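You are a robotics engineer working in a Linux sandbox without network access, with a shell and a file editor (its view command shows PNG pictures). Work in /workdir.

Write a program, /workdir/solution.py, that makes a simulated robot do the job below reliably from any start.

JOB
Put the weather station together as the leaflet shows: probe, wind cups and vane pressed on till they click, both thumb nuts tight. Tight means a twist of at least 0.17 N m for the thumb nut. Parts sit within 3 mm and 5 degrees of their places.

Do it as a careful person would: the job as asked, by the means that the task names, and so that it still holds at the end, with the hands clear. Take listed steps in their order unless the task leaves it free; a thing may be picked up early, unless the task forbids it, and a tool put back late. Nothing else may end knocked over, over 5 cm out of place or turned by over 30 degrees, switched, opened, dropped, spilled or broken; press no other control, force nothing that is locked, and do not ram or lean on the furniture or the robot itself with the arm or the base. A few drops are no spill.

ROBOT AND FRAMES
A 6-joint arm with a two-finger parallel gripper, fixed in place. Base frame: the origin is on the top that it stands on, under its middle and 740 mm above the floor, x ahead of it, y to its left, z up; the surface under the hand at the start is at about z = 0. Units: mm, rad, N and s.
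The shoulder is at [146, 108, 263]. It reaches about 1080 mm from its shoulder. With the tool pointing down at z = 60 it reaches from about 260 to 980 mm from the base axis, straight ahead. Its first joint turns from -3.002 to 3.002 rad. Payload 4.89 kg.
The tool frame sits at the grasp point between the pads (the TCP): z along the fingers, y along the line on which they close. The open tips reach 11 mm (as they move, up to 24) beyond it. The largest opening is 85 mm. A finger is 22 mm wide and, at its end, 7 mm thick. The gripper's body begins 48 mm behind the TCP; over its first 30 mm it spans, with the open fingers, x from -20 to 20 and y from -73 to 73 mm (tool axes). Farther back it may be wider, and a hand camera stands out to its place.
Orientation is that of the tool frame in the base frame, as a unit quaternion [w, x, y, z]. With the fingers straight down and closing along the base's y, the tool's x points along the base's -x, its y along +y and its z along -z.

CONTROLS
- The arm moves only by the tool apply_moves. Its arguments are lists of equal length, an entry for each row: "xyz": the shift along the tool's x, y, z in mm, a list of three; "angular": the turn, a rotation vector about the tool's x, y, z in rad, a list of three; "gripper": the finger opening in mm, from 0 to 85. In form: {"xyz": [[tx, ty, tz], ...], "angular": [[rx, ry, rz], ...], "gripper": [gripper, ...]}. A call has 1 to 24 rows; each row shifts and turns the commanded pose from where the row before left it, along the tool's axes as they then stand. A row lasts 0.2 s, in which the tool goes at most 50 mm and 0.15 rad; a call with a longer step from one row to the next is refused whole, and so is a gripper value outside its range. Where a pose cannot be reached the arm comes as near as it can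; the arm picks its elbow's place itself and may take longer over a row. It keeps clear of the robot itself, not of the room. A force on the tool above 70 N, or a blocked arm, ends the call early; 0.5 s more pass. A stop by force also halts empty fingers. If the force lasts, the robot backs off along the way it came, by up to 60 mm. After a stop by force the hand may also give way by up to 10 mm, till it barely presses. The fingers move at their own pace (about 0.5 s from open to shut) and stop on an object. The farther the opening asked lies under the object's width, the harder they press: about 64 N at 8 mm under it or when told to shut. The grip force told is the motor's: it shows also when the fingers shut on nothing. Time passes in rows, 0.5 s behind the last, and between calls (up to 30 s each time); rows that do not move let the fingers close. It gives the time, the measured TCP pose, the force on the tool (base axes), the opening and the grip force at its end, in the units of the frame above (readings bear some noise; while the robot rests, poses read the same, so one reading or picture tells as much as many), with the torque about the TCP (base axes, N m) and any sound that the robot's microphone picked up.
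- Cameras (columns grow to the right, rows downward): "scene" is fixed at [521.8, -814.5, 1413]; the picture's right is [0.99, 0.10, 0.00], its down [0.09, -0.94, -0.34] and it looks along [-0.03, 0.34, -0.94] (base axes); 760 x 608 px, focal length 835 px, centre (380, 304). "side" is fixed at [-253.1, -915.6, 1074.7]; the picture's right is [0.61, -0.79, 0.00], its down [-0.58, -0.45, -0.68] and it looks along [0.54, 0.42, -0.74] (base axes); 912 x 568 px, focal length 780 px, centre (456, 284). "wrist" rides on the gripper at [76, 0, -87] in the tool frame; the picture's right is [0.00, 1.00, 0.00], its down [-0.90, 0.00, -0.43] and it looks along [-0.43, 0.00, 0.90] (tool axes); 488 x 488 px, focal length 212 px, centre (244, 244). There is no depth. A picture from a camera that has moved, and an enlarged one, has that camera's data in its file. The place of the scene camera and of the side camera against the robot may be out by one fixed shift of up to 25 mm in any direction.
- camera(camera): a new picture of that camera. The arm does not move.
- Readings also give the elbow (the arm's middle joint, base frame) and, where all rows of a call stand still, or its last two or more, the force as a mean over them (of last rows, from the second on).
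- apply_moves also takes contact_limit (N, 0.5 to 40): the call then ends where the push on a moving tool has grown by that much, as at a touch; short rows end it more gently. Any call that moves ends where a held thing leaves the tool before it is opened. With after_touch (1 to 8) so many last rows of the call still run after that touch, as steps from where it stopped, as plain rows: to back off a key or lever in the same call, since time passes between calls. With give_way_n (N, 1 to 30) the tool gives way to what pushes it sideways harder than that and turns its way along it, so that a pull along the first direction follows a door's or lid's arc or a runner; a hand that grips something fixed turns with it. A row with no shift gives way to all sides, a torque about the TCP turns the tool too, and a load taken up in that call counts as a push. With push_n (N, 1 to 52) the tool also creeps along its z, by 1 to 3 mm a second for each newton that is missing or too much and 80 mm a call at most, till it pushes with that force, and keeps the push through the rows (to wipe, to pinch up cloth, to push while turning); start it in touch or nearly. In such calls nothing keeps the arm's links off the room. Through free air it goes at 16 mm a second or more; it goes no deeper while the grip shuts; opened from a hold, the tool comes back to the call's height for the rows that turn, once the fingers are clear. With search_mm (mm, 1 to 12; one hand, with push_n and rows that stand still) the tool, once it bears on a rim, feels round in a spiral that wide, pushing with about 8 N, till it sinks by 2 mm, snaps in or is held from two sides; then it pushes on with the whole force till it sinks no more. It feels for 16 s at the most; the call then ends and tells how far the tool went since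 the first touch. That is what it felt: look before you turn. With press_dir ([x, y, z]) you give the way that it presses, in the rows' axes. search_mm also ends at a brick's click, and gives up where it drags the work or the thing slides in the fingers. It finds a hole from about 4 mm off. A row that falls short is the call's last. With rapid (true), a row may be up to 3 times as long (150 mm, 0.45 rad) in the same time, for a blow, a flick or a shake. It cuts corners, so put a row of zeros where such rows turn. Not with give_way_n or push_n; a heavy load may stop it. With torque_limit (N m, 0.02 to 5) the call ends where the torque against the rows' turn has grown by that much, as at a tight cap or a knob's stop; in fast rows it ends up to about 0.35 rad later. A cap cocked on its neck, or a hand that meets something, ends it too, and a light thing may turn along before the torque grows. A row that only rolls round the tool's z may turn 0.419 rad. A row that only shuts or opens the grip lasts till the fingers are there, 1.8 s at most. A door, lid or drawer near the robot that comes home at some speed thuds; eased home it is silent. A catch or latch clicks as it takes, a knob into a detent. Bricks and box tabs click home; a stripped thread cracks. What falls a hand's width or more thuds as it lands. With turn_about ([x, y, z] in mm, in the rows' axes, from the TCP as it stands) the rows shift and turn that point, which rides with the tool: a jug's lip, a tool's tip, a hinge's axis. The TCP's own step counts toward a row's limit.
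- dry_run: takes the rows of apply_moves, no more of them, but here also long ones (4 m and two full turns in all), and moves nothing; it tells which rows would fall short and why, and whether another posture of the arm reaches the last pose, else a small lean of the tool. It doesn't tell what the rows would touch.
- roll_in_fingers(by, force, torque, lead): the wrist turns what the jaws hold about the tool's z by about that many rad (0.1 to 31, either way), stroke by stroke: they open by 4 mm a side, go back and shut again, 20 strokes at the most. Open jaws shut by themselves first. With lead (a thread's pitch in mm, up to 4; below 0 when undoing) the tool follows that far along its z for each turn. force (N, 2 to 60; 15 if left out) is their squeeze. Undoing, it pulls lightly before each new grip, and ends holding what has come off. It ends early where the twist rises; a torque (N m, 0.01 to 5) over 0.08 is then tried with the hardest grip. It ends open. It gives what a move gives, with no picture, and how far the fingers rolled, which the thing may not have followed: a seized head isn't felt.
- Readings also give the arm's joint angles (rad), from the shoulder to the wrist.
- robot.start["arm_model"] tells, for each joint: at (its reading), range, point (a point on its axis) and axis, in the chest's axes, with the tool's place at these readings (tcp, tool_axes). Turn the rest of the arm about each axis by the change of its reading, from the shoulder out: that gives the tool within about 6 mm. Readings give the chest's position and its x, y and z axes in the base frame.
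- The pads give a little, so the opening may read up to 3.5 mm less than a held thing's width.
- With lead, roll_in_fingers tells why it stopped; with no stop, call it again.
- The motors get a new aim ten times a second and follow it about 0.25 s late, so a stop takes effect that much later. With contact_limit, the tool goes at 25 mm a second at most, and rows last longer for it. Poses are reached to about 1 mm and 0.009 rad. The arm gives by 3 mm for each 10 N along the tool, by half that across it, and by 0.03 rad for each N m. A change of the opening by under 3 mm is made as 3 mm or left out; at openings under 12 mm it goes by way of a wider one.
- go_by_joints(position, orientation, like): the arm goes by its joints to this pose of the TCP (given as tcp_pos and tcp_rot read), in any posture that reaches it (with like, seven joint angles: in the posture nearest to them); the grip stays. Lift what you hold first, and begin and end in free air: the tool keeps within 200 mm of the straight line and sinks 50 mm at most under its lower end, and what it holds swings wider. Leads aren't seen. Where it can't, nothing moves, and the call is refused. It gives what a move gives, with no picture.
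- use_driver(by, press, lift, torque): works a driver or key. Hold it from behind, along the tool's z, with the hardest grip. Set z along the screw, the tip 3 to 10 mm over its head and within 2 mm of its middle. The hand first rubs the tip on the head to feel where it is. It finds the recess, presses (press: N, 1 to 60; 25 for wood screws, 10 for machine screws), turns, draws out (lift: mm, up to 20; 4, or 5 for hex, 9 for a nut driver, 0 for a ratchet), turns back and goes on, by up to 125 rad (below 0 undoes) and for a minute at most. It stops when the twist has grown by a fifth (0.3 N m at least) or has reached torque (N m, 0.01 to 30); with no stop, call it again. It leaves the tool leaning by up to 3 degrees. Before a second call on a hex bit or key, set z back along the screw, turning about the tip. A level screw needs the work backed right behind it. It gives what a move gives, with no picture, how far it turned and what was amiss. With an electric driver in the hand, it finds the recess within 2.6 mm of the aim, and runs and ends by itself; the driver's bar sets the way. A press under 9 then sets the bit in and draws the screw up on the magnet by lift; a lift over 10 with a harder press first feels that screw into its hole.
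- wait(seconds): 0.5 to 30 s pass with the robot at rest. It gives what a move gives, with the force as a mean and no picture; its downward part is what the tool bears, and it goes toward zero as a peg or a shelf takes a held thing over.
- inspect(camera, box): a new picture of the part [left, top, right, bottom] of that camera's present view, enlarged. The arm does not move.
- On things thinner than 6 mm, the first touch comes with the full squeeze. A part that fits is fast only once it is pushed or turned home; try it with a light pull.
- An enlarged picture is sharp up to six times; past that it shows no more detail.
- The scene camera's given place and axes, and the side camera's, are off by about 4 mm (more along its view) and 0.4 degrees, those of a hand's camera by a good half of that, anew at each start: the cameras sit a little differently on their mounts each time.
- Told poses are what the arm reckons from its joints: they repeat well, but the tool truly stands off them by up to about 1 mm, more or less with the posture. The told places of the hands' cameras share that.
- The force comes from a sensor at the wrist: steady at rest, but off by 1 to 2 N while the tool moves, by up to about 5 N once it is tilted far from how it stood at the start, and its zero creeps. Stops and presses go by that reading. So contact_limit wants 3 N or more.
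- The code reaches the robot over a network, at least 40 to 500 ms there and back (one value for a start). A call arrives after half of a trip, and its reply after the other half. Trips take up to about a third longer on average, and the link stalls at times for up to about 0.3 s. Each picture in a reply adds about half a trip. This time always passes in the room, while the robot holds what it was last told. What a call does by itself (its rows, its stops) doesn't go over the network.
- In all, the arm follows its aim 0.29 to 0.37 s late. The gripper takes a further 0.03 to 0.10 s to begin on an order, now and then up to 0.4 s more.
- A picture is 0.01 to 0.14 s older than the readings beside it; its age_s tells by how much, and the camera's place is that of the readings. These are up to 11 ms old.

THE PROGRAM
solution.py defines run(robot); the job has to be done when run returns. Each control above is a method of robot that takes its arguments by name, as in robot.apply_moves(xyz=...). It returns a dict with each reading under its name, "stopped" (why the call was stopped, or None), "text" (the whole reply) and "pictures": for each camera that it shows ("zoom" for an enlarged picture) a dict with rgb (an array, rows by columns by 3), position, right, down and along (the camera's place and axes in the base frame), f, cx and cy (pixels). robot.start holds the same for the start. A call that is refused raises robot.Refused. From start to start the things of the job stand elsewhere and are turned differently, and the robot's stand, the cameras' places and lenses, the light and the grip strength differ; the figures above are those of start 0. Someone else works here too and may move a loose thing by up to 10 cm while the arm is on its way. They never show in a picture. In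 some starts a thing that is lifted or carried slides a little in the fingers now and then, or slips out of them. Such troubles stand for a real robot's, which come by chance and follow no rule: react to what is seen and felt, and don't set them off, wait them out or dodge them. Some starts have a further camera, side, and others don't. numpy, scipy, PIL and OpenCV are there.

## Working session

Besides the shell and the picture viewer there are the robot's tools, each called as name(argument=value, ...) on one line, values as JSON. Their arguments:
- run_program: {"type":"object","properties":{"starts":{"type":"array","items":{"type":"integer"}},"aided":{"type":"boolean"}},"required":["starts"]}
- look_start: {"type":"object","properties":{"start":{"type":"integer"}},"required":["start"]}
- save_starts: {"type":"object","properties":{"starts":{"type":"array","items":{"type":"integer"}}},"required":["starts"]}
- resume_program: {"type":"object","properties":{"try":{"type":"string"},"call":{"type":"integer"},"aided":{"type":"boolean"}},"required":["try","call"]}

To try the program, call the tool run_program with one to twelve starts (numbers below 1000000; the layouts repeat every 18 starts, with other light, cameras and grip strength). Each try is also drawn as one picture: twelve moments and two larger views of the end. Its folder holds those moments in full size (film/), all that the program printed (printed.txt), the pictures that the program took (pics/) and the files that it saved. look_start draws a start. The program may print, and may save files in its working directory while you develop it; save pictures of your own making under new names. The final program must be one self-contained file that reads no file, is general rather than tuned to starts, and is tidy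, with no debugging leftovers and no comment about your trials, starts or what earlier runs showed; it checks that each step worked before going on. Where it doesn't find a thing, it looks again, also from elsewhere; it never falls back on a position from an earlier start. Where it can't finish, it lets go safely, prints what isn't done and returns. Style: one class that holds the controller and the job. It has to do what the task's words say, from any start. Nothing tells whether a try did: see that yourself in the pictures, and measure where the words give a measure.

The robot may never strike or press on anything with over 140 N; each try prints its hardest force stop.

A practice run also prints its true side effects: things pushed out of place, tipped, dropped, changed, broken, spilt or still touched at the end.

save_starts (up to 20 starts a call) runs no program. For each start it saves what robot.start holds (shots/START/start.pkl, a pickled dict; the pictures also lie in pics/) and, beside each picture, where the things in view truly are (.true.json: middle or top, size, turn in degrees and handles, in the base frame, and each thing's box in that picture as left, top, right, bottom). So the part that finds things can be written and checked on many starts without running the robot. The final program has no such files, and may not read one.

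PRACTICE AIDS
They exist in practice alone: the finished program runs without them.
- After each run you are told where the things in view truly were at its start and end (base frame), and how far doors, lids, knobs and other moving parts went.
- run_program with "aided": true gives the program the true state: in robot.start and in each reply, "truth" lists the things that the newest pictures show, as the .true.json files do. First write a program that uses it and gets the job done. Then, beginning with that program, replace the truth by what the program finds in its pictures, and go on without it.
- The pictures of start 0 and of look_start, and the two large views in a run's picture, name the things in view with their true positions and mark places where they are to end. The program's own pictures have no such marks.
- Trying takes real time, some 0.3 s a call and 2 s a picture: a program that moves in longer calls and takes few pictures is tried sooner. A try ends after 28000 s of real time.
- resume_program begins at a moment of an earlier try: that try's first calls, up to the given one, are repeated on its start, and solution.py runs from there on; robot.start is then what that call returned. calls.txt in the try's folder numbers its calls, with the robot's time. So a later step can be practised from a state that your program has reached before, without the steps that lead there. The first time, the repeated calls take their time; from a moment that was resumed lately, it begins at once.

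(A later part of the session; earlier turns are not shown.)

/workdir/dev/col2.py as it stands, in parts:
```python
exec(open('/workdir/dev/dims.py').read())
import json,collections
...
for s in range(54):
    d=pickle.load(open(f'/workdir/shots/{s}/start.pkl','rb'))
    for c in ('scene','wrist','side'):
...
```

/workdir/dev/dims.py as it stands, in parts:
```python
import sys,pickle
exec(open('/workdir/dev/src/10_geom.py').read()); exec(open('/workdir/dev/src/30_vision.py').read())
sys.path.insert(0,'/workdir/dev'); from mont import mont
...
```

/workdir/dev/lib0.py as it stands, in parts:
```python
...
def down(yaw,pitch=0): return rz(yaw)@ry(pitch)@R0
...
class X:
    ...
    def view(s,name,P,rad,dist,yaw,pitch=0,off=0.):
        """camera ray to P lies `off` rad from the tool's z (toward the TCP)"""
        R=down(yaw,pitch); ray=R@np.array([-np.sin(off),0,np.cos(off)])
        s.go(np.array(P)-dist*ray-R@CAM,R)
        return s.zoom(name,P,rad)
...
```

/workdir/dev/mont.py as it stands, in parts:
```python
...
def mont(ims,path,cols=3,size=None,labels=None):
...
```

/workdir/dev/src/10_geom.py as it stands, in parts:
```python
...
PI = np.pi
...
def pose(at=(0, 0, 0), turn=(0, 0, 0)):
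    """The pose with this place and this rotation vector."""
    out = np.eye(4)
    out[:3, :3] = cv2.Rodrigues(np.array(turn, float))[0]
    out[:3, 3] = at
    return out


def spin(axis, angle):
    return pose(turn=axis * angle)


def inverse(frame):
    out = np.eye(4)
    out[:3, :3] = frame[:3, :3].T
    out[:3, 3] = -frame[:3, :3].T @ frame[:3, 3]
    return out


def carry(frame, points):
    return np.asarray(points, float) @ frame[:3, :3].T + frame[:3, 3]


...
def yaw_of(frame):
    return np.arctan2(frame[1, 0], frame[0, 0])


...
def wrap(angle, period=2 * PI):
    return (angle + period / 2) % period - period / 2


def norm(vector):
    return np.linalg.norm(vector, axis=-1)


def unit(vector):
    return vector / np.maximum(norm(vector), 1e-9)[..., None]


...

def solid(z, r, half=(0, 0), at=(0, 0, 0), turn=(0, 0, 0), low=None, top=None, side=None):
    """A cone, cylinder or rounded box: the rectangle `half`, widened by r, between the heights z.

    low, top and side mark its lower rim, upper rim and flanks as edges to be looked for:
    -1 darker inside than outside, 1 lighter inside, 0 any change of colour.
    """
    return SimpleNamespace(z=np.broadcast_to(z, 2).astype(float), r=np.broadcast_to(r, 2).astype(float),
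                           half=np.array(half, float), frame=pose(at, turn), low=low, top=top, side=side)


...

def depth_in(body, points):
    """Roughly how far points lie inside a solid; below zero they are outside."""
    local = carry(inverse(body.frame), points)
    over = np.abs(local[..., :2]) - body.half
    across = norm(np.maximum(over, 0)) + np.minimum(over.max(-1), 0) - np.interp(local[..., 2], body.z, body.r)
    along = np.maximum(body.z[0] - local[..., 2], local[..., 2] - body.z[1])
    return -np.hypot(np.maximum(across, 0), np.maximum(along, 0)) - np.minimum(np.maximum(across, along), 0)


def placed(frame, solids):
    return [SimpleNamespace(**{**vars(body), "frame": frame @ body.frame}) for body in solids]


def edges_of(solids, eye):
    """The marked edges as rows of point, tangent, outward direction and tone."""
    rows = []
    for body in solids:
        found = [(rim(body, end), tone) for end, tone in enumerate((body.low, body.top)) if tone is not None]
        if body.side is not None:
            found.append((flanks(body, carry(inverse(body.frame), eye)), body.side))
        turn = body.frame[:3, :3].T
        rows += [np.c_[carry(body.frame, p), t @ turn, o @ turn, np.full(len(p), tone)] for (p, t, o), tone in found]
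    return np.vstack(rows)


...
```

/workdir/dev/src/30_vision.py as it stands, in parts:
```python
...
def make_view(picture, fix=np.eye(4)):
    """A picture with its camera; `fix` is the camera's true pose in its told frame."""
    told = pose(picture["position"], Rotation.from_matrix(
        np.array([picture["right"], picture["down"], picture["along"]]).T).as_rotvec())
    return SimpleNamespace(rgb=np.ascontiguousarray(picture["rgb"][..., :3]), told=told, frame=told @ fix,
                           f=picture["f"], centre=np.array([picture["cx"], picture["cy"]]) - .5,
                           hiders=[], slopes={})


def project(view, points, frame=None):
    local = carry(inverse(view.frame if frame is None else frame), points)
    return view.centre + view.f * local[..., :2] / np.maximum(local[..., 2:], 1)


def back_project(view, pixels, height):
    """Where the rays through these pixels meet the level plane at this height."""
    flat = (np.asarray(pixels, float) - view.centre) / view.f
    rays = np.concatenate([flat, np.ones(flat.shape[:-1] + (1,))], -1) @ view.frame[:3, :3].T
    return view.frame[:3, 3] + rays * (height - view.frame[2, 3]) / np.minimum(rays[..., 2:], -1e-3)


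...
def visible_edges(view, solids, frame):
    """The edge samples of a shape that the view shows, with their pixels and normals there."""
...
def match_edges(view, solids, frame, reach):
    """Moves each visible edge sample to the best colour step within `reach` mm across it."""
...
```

```bash
cd /workdir; python3 - <<'EOF'
import re
s=open('dev/src/10_geom.py').read()
s=s.replace('''def solid(z, r, half=(0, 0), at=(0, 0, 0), turn=(0, 0, 0), low=None, top=None, side=None):''','''def solid(z, r, colour=None, half=(0, 0), at=(0, 0, 0), turn=(0, 0, 0), low=None, top=None, side=None):''')
s=s.replace('''                           half=np.array(half, float), frame=pose(at, turn), low=low, top=top, side=side)''','''                           colour=colour, half=np.array(half, float), frame=pose(at, turn),
                           low=low, top=top, side=side)''')
s=s.replace('''def depth_in(body, points):''','''def corners(body):
    """Points whose convex hull is the solid."""
    out = np.array([(np.cos(angle), np.sin(angle), 0) for angle in (np.arange(16) + .5) * PI / 8])
    ends = [np.sign(out) * np.r_[body.half, 0] + r * out + Z * z for z, r in zip(body.z, body.r)]
    return carry(body.frame, np.vstack(ends))


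def depth_in(body, points):''')
s=s.replace('''def edges_of(solids, eye):''','''def unmarked(solids):
    return [SimpleNamespace(**{**vars(body), "low": None, "top": None, "side": None}) for body in solids]


def edges_of(solids, eye):''')
open('dev/src/10_geom.py','w').write(s)
EOF
cat > dev/src/20_parts.py <<'EOF'


# ---------------------------------------------------------------- the parts
# Each has its origin in the middle of its underside and z upward as it is fitted.
# The station's origin lies on the table under the probe's socket, with x toward the vane's post.

ROD_Y, ROD_TOP, DECK, PLATE_HEIGHT, POST_TOP, PIN_TOP = 32, 131.5, 56, 16, 95, 107
SPEED_X, RAIN_X, VANE_X = -110, 85, 195


def station_shape():
    shape = [solid((0, 10), 2, "black", (127, 48), (42.5, 0, 0)),
             solid((29, 50), 3, "white", (174.4, 18.9), (42.5, 0, 0), low=0, top=1),
             solid((50, DECK), 6.4, "white", (12.65, 35.6), top=1),
             solid((DECK, 66), 8.9, "black", low=-1, top=-1, side=-1),
             solid((50, 63.9), 29.1, "white", at=X * RAIN_X, top=0),
             solid((63.9, 74), 24.5, "white", at=X * RAIN_X),
             solid((74, 76), (24.5, 22.5), "white", at=X * RAIN_X),
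             solid(76, 11.9, "black", at=X * RAIN_X, top=-1)]
    for y in (-ROD_Y, ROD_Y):
        shape += [solid((DECK, ROD_TOP - 1), 2.95, at=Y * y, side=0),
                  solid((ROD_TOP - 1, ROD_TOP), (2.95, 2), at=Y * y, top=0)]
    for x, radius in ((SPEED_X, 3), (VANE_X, 4.5)):
        shape += [solid((50, POST_TOP), (14, 10.05), "white", at=X * x, top=0, side=0),
                  solid((POST_TOP, PIN_TOP - 1), radius, at=X * x, side=0),
                  solid((PIN_TOP - 1, PIN_TOP), (radius, radius - 1.05), at=X * x, top=0)]
    return shape


def plate_shape(middle):
    return [solid((0, 9), 14.8, "white", (12.25, 35.25), low=1, top=1),
            solid((9, PLATE_HEIGHT), (14.8, 6.8), "white", (12.25, 35.25)), middle,
            *(solid(PLATE_HEIGHT, 3.6, at=Y * y, top=-1) for y in (-ROD_Y, ROD_Y))]


def hub_shape(colour):
    return [solid((0, 12.4), 14.95, colour, low=0, top=0, side=0), solid((12.4, 47), 11, colour, side=0),
            solid((47, 50), (11, 8), colour, top=0, side=0)]


def wheel_shape():
    steps = np.radians([0, 22.5, 45, 67.5, 89])
    arm = [solid(16.9 * np.sin(pair), 16.9 * np.cos(pair), "black", at=(50, 2, 19), turn=X * PI / 2,
                 low=0 if pair[0] == 0 else None, side=0) for pair in zip(steps, steps[1:])]
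    arm.append(solid((16, 22), 0, "black", (12, 2), X * 22))
    return hub_shape("black") + [body for k in range(3) for body in placed(spin(Z, k * 2 * PI / 3), arm)]


def vane_shape():
    boom = [solid((-44, 32), 3.3, "red", side=0), solid((-59.5, -44), 5.2, top=0, side=0),
            solid((-74, -59.5), (.3, 5.2), side=0)]
    fin = [solid((-1, 1), 0, "red", (4.2, (high - low) / 2), (x, 0, (high + low) / 2), X * PI / 2)
           for x, low, high in ((36, 18, 28), (44.5, 15.5, 33), (53, 13, 39), (61.5, 10, 44), (70, 7.5, 44))]
    return hub_shape("red") + placed(pose(Z * 21.8, Y * PI / 2), boom) + fin


def part(shape, colour, rests, period, **grip):
    """`rests` are the poses in which it may lie on the table; it looks the same after a turn by `period`."""
    points = np.vstack([corners(body) for body in shape])
    middle = (points.min(0) + points.max(0)) / 2
    return SimpleNamespace(shape=shape, colour=colour, rests=rests, period=period, points=points, middle=middle,
                           radius=norm(points - middle).max(), **grip)


UPRIGHT = [np.eye(4)]
PARTS = {
    "station": part(station_shape(), "white", UPRIGHT, 2 * PI),
    "leaflet": part([solid((0, 296), 0, "paper", (210, 1.5), Y * -95, X * -.468, low=0, top=0),
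                     solid((0, 2), 0, None, (210, 95))], "paper", UPRIGHT, 2 * PI),
    "holder": part([solid((0, 9), 2, "orange", (26.5, 26.5)), solid((9, 23), 12, "orange", top=0, side=0),
                    solid(23, 5.25, top=-1)], "orange", UPRIGHT, PI / 2),
    "probe": part([solid((0, 1.4), (3.1, 4.3), low=0, side=0), solid((1.4, 9), 4.3, side=0),
                   solid((9, 29), 7.5, "orange", low=0, top=0, side=0), solid((29, 43), 7, "steel", side=0),
                   solid((43, 46), (7, 5), "steel", top=0, side=0)],
                  "orange", [pose(Z * 7.5, X * PI / 2)], 0, width=15, pinch=21, bite=12),
    "plate": part(plate_shape(solid(PLATE_HEIGHT, 12.1, "black", top=-1)), "white", UPRIGHT, PI,
                  width=54, pinch=7, bite=5.5),
    "lid": part(plate_shape(solid((PLATE_HEIGHT, 17.1), 0, "cell", (15.95, 16.95), top=-1)), "white", UPRIGHT, PI,
                width=54, pinch=7, bite=5.5),
    "nut": part([solid((0, 4), 7), solid((4, 14), 12.3, "brass", low=0, top=0, side=0), solid(14, 3.3, top=-1)],
                "brass", UPRIGHT, 0, width=24.6, pinch=9, bite=5.5),
    "funnel": part([solid((0, 60), 28.95, "black", low=0, top=0, side=0), solid(60, 24.9, "black", top=0)],
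                   "black", UPRIGHT, 0, width=58, pinch=48, bite=12),
    "wheel": part(wheel_shape(), "black", UPRIGHT, 2 * PI / 3, width=22, pinch=39, bite=10),
    "vane": part(vane_shape(), "red", [pose(Z * 16.8, X * 1.698) @ spin(Z, turn) for turn in (-.145, PI + .145)],
                 2 * PI, width=22, pinch=39, bite=10),
}
EOF
cat > dev/src/40_detect.py <<'EOF'


# ---------------------------------------------------------------- finding things by colour and outline

def colour_maps(rgb):
    """Which pixels have each of the parts' colours, judged against the blue table round them."""
    red, green, blue = cv2.split(cv2.GaussianBlur(rgb.astype(np.float32), (0, 0), .6) + 6)
    warmth, hue = (red - blue) / (red + blue), (green - blue) / np.maximum(red - blue, 1)
    bluish = (warmth < -.17) & (blue > green)
    usual = np.percentile(blue[bluish], 60) if bluish.mean() > .02 else np.percentile(blue, 70)
    lit = (bluish & (blue > .5 * usual)).astype(np.float32)
    level = (cv2.blur(blue * lit, (91, 91)) + .03 * usual) / (cv2.blur(lit, (91, 91)) + .03)
    black = (blue < .45 * level) & (red < .35 * level) & (warmth < .12)
    grey = (warmth > -.19) & (warmth < .07)
    maps = {"table": bluish & ~black, "black": black, "white": grey & (red > .62 * level),
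            "paper": grey & (red > .4 * level), "steel": (warmth > -.3) & (warmth < .1) & (red > .35 * level),
            "cell": (warmth < -.08) & (red < .7 * level),
            "red": (warmth > .12) & (hue < .17), "orange": (warmth > .08) & (hue > .17) & (hue < .62),
            "brass": (warmth > .045) & (hue > .55) & (hue < 1.6)}
    return {name: mask.astype(np.float32) for name, mask in maps.items()}


def overhead(view, maps, centre, radius, pixel):
    """The colour maps as a camera at the same place would see them looking straight down."""
    eye = view.frame[:3, 3]
    size = int(2 * radius / pixel)
    top = SimpleNamespace(frame=pose(eye, X * PI), f=eye[2] / pixel, pixel=pixel,
                          centre=size / 2 + (eye[:2] - centre[:2]) * (1, -1) / pixel)
    ground = back_project(top, np.stack(np.meshgrid(np.arange(size), np.arange(size)), -1), 0)
    source = project(view, ground).astype(np.float32)
    blur = max(.3, .4 * pixel * view.f / norm(eye - centre))
    top.maps = {name: cv2.remap(cv2.GaussianBlur(mask, (0, 0), blur), source, None, cv2.INTER_LINEAR)
                for name, mask in maps.items()}
    return top


def template(top, kind, frame):
    """The regions of each colour that a part covers, and the table round it; with their upper left pixel."""
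    shape = PARTS[kind].shape
    hulls = [carry(frame, corners(body)) for body in shape]
    outlines = [project(top, hull) for hull in hulls]
    ring = int(np.clip(PARTS[kind].radius / 7, 6, 30) / top.pixel)
    low = np.floor(np.vstack(outlines).min(0)).astype(int) - ring - 2
    high = np.ceil(np.vstack(outlines).max(0)).astype(int) + ring + 3
    names = sorted({body.colour for body in shape if body.colour})
    canvas = np.zeros((high - low)[::-1], np.uint8)
    for k in np.argsort([round(hull[:, 2].max(), 1) for hull in hulls], kind="stable"):
        label = 2 + names.index(shape[k].colour) if shape[k].colour else 1
        cv2.fillConvexPoly(canvas, cv2.convexHull(((outlines[k] - low) * 16).astype(np.int32)), label, shift=4)
    away = cv2.distanceTransform((canvas == 0).astype(np.uint8), cv2.DIST_L2, 3)
    regions = {name: canvas == 2 + k for k, name in enumerate(names)}
    regions["table"] = (away > 0) & (away <= ring)
    return {name: mask.astype(np.float32) for name, mask in regions.items() if mask.any()}, low


def slide_template(top, kind, frame, reach):
    """The best score of a part shifted by up to `reach` mm on the table, and its pose there."""
    regions, low = template(top, kind, frame)
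    span = int(reach / top.pixel) + 1
    size = np.array(regions["table"].shape[::-1]) + 2 * span

    def covered(name, region):
        window = cv2.warpAffine(top.maps[name], np.c_[np.eye(2), span - low], tuple(int(n) for n in size))
        return np.maximum(cv2.matchTemplate(window, region, cv2.TM_CCORR) / region.sum(), 0)

    score = 1.
    for name, region in regions.items():
        shown = covered("shown", region)
        agrees = covered(name, region) / np.maximum(shown, .5)
        score = score * (agrees if name in (PARTS[kind].colour, "table") else .3 + .7 * agrees)
    row, column = np.unravel_index(score.argmax(), score.shape)
    shift = np.array([column - span, span - row, 0]) * top.pixel
    return score[row, column], pose(shift * (1 - carry(frame, PARTS[kind].middle)[2] / top.frame[2, 3])) @ frame


def seeds(top, kind, count):
    """Places where the part's colour is dense and the table is near."""
    model = PARTS[kind]
    size = int(model.radius / top.pixel) | 1
    wide = 3 * size
    lure = cv2.GaussianBlur(top.maps[model.colour], (0, 0), size / 2.5)
    lure *= cv2.blur(top.maps["table"], (wide, wide)) ** (1 if kind == "leaflet" else 2)
    for _ in range(count):
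        _, best, _, spot = cv2.minMaxLoc(lure)
        if best < .025:
            return
        yield back_project(top, spot, carry(model.rests[0], model.middle)[2])
        cv2.circle(lure, spot, size, 0, -1)


def middle_of(thing):
    return carry(thing.frame, PARTS[thing.kind].middle)


def detect(view, kinds, centre, radius, suits=lambda kind, frame: True):
    """The things of these kinds that a view shows within `radius` of a point, best first."""
    maps = colour_maps(view.rgb)
    maps["shown"] = np.ones(view.rgb.shape[:2], np.float32)
    for mask in maps.values():
        mask[view.free_rows:] = 0
    tops, found = {}, []
    for kind in kinds:
        model = PARTS[kind]
        pixel = {"leaflet": 8, "station": 3}.get(kind, 1.5 if radius > 150 else 1)
        if pixel not in tops:
            tops[pixel] = overhead(view, maps, centre, radius + 80 * pixel, pixel)
        top = tops[pixel]

        def turned(frame, angle):
            pivot = pose(carry(frame, model.middle))
            return pivot @ spin(Z, angle) @ inverse(pivot) @ frame

        def best_of(frames, reach):
            return max((slide_template(top, kind, frame, reach) for frame in frames if suits(kind, frame)),
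                       key=lambda result: result[0], default=(0, None))

        for spot in seeds(top, kind, 10 if model.colour in ("white", "black") else 6):
            frames = []
            for rest in model.rests:
                start = pose((spot - carry(rest, model.middle)) * (1, 1, 0)) @ rest
                period = model.period if rest[2, 2] > .99 else 2 * PI
                frames += [turned(start, angle) for angle in np.arange(0, period + 1e-6, PI / 12)]
            score, frame = best_of(frames, .6 * model.radius)
            for step in (.09, .03):
                if score > .2:
                    score, frame = best_of([turned(frame, k * step) for k in range(-2, 3)], 2 * step * model.radius)
            if score > .3 and norm((carry(frame, model.middle) - centre)[:2]) < radius:
                found.append(SimpleNamespace(kind=kind, frame=frame, score=score))
    kept = []
    for thing in sorted(found, key=lambda thing: -thing.score):
        if not any(overlap(thing, other) for other in kept):
            kept.append(thing)
    return kept


def overlap(a, b):
    """Whether two sightings are too close to be of different things."""
    if a.kind == b.kind:
        return norm(middle_of(a) - middle_of(b)) < .7 * PARTS[a.kind].radius + 8
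    small, large = sorted((a, b), key=lambda thing: PARTS[thing.kind].radius)
    column = carry(inverse(large.frame), middle_of(small) * (1, 1, 0) + np.arange(1, 60, 4)[:, None] * Z)
    return any(depth_in(body, column).max() > 0 for body in PARTS[large.kind].shape)
EOF
sed -i 's/hiders=\[\], slopes={})/free_rows=len(picture["rgb"]), hiders=[], slopes={})/' dev/src/30_vision.py
cat > dev/load.py <<'EOF'
import sys,pickle,json,glob,time,os
os.environ['OPENBLAS_NUM_THREADS']='1'
for _f in sorted(glob.glob('/workdir/dev/src/*.py')): exec(compile(open(_f).read(),_f,'exec'))
sys.path.insert(0,'/workdir/dev'); from mont import mont
NAMES={'base':'station'}
def truth(s):
    T={}
    for k in range(s%18,54,18):
      for f in glob.glob(f'/workdir/shots/{k}/pics/*.true.json'):
        for t in json.load(open(f))['things']:
            n=t['name'].split()[-1]; t['kind']=NAMES.get(n,n)
            if not any(o['kind']==t['kind'] and norm(np.array(o['centre'])-t['centre'])<5 for o in T.values()): T[(n,tuple(t['centre']))]=t
    return list(T.values())
def start(s): return pickle.load(open(f'/workdir/shots/{s}/start.pkl','rb'))
def draw(view,things):
    im=view.rgb.copy()
    for t in things:
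        for b in PARTS[t.kind].shape:
            cv2.polylines(im,[cv2.convexHull((project(view,carry(t.frame,corners(b)))*8).astype(np.int32))],True,(255,255,0),1,cv2.LINE_AA,3)
        cv2.putText(im,f"{t.kind[:3]}{getattr(t,'score',0)*100:.0f}",tuple((project(view,middle_of(t))+(8,-8)).astype(int)),0,.45,(255,0,255),1)
    return im
def overlay(view,solids,frame,reach=.5):
    im=view.rgb.copy(); s=visible_edges(view,solids,frame); m=match_edges(view,solids,frame,reach)
    for p,q,w,sc in zip(s.pixels,m.pixels,m.weight,m.scale):
        ok=w>.1 and norm(p-q)/sc<max(.3,1/sc)
        cv2.circle(im,tuple((p*8).astype(int)),10,(0,255,0) if ok else (255,0,255),-1,cv2.LINE_AA,3)
    return im
EOF
cat > dev/t_det.py <<'EOF'
exec(open('/workdir/dev/load.py').read())
cam=sys.argv[1]; ims=[]
for s in eval(sys.argv[2]):
    v=make_view(start(s)['pictures'][cam]); t0=time.time()
    st=detect(v,['station'],np.array([60.,0,0]),1100)
    if not st: print(s,'no station'); continue
    c=middle_of(st[0]); T=truth(s)
    lf=detect(v,['leaflet'],c,600,lambda k,f: unit((c-f[:3,3])[:2])@-f[:2,1]>.5)
    ps=detect(v,[k for k in PARTS if k not in('station','leaflet')],c,750)
    off=c-np.array([t for t in T if t['kind']=='station'][0]['centre']); off[2]=0
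    out=[];used=set()
    for th in st+lf+ps:
        m=[(norm((middle_of(th)-off-t['centre'])[:2]),i) for i,t in enumerate(T) if t['kind']==th.kind]
        if m and min(m)[0]<45:
            i=min(m)[1]; used.add(i); dy=np.degrees(wrap(yaw_of(th.frame)-np.radians(T[i]['yaw']+(90 if th.kind=='probe' else 0)),PARTS[th.kind].period or 2*PI)) if th.kind not in('nut','funnel') else 0
            if th.score<.55 or min(m)[0]>22 or abs(dy)>6: out.append(f"{th.kind}{th.score:.2f}/d{min(m)[0]:.0f}/a{dy:.0f}")
        else: out.append(f"FP:{th.kind}{th.score:.2f}")
    print(s,f'{time.time()-t0:.1f}s',' '.join(out),'MISS',[t['kind'] for i,t in enumerate(T) if i not in used])
    ims.append(draw(v,st+lf+ps))
mont(ims[:6],'/workdir/dev/view/a.png',3,640)
EOF
python3 dev/t_det.py scene "range(18)"
```

```text
0 9.7s FP:leaflet0.62 FP:leaflet0.45 FP:lid0.94 FP:funnel0.52 FP:wheel0.45 FP:wheel0.41 FP:wheel0.39 FP:wheel0.39 FP:lid0.31 FP:wheel0.31 MISS ['wheel', 'leaflet']
1 8.0s FP:leaflet0.52 FP:leaflet0.30 FP:lid0.69 vane0.52/d6/a-3 FP:lid0.48 FP:lid0.46 FP:lid0.45 FP:wheel0.41 FP:wheel0.40 FP:lid0.38 FP:lid0.38 FP:wheel0.37 wheel0.35/d2/a-0 FP:funnel0.34 MISS ['plate', 'plate', 'lid']
2 9.0s FP:leaflet0.64 FP:funnel0.51 FP:funnel0.43 FP:wheel0.41 FP:funnel0.40 FP:funnel0.39 FP:wheel0.36 FP:lid0.35 FP:wheel0.34 FP:lid0.34 FP:lid0.31 plate0.31/d6/a2 FP:wheel0.31 FP:lid0.30 MISS []
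3 8.7s station0.52/d0/a-180 FP:leaflet0.48 FP:lid0.53 FP:lid0.51 FP:lid0.50 FP:lid0.49 FP:funnel0.49 FP:lid0.44 FP:funnel0.40 FP:wheel0.40 FP:wheel0.38 FP:funnel0.37 FP:wheel0.36 FP:wheel0.35 FP:wheel0.33 FP:wheel0.31 FP:probe0.31 FP:wheel0.30 MISS ['plate', 'plate', 'leaflet']
4 8.2s FP:leaflet0.57 FP:leaflet0.54 FP:leaflet0.49 FP:leaflet0.33 FP:holder0.81 FP:lid0.73 FP:lid0.64 FP:lid0.57 FP:lid0.55 FP:lid0.49 probe0.47/d1/a2 vane0.45/d4/a-2 FP:funnel0.43 FP:wheel0.41 FP:probe0.34 FP:wheel0.33 FP:wheel0.31 MISS ['plate', 'plate', 'plate', 'lid']
5 9.5s FP:funnel0.57 nut0.51/d2/a0 nut0.43/d1/a0 FP:wheel0.35 FP:wheel0.33 FP:funnel0.31 FP:wheel0.31 FP:lid0.30 MISS []
6 9.7s FP:leaflet0.83 FP:leaflet0.41 FP:lid0.78 FP:lid0.76 FP:lid0.75 FP:lid0.72 FP:lid0.71 FP:lid0.65 FP:lid0.63 wheel0.60/d29/a1 FP:funnel0.47 FP:funnel0.47 FP:wheel0.45 FP:funnel0.43 FP:probe0.39 FP:wheel0.36 FP:probe0.32 FP:wheel0.31 FP:probe0.30 MISS ['plate', 'plate', 'plate', 'lid', 'holder']
7 8.6s leaflet0.51/d6/a-2 FP:vane0.53 FP:funnel0.47 FP:funnel0.45 FP:wheel0.44 FP:funnel0.42 FP:wheel0.42 FP:funnel0.41 FP:wheel0.40 FP:funnel0.40 FP:wheel0.38 FP:wheel0.37 FP:wheel0.36 FP:funnel0.34 FP:lid0.31 FP:funnel0.30 FP:lid0.30 MISS ['wheel']
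8 8.2s FP:funnel0.55 FP:vane0.55 plate0.49/d4/a0 FP:funnel0.42 FP:wheel0.40 FP:wheel0.39 FP:lid0.35 FP:wheel0.35 FP:wheel0.35 FP:wheel0.34 FP:wheel0.33 FP:lid0.30 FP:funnel0.30 MISS ['plate']
9 10.6s leaflet0.60/d6/a-8 FP:holder0.78 FP:funnel0.48 FP:lid0.47 FP:wheel0.46 FP:lid0.43 FP:wheel0.42 nut0.42/d4/a0 FP:lid0.40 FP:lid0.37 FP:funnel0.37 FP:lid0.32 FP:probe0.31 FP:wheel0.31 MISS ['probe']
10 9.7s leaflet0.52/d22/a-2 FP:holder0.66 probe0.64/d7/a-89 FP:funnel0.43 FP:wheel0.39 FP:wheel0.39 FP:wheel0.39 FP:wheel0.38 FP:wheel0.35 FP:wheel0.35 plate0.34/d2/a-4 FP:funnel0.33 FP:lid0.32 FP:funnel0.31 FP:lid0.30 MISS ['wheel']
11 9.1s FP:leaflet0.35 FP:funnel0.49 FP:wheel0.46 plate0.45/d4/a-1 FP:wheel0.43 FP:funnel0.38 FP:wheel0.37 FP:funnel0.36 FP:lid0.32 FP:wheel0.31 FP:wheel0.31 FP:wheel0.30 MISS ['holder']
12 7.7s FP:leaflet0.49 FP:funnel0.52 FP:funnel0.48 FP:funnel0.44 FP:funnel0.41 FP:wheel0.41 FP:wheel0.40 FP:wheel0.37 FP:wheel0.35 FP:lid0.31 FP:wheel0.30 FP:lid0.30 MISS ['wheel']
13 8.5s FP:leaflet0.32 FP:leaflet0.30 FP:funnel0.45 FP:funnel0.45 FP:wheel0.41 FP:funnel0.40 FP:wheel0.39 FP:funnel0.39 FP:wheel0.37 FP:wheel0.36 FP:wheel0.36 FP:funnel0.34 FP:wheel0.32 FP:lid0.31 MISS ['probe', 'wheel', 'holder']
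14 7.5s FP:leaflet0.62 FP:leaflet0.32 wheel0.64/d28/a-1 FP:funnel0.51 FP:wheel0.38 FP:wheel0.38 FP:funnel0.33 FP:wheel0.32 FP:funnel0.31 FP:lid0.31 FP:lid0.31 MISS []
15 9.0s wheel0.78/d23/a-0 FP:holder0.72 FP:wheel0.44 FP:wheel0.42 FP:funnel0.41 FP:funnel0.41 FP:funnel0.40 FP:wheel0.39 FP:wheel0.36 FP:wheel0.35 FP:funnel0.33 FP:lid0.32 FP:wheel0.32 FP:funnel0.32 FP:lid0.31 FP:lid0.31 MISS []
16 9.9s FP:leaflet0.32 wheel0.59/d28/a-1 FP:wheel0.45 FP:wheel0.42 FP:wheel0.41 FP:lid0.40 FP:wheel0.39 nut0.39/d2/a0 FP:wheel0.38 FP:wheel0.36 FP:lid0.34 FP:funnel0.34 FP:lid0.31 MISS []
17 10.3s leaflet0.49/d34/a17 wheel0.81/d24/a1 FP:funnel0.46 FP:funnel0.45 FP:wheel0.43 FP:funnel0.42 FP:wheel0.39 FP:wheel0.36 FP:lid0.35 FP:wheel0.34 FP:funnel0.33 FP:wheel0.33 FP:funnel0.33 FP:lid0.30 MISS []
```

```bash
cd /workdir; cat > dev/t_col.py <<'EOF'
exec(open('/workdir/dev/load.py').read())
def colim(rgb):
    m=colour_maps(rgb); im=np.full(rgb.shape,(0,90,0),np.uint8)
    for n,c in [('table',(40,90,200)),('paper',(150,150,150)),('white',(255,255,255)),('black',(0,0,0)),('red',(255,0,0)),('orange',(255,128,0)),('brass',(255,255,0))]: im[m[n]>.5]=c
    return im
if __name__=='__main__': mont([colim(start(s)['pictures'][sys.argv[1]]['rgb']) for s in eval(sys.argv[2])],'/workdir/dev/view/b.png',3,640)
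EOF
python3 dev/t_col.py scene "[0,1,3,4,6,7]"
```

```text
(no output)
```

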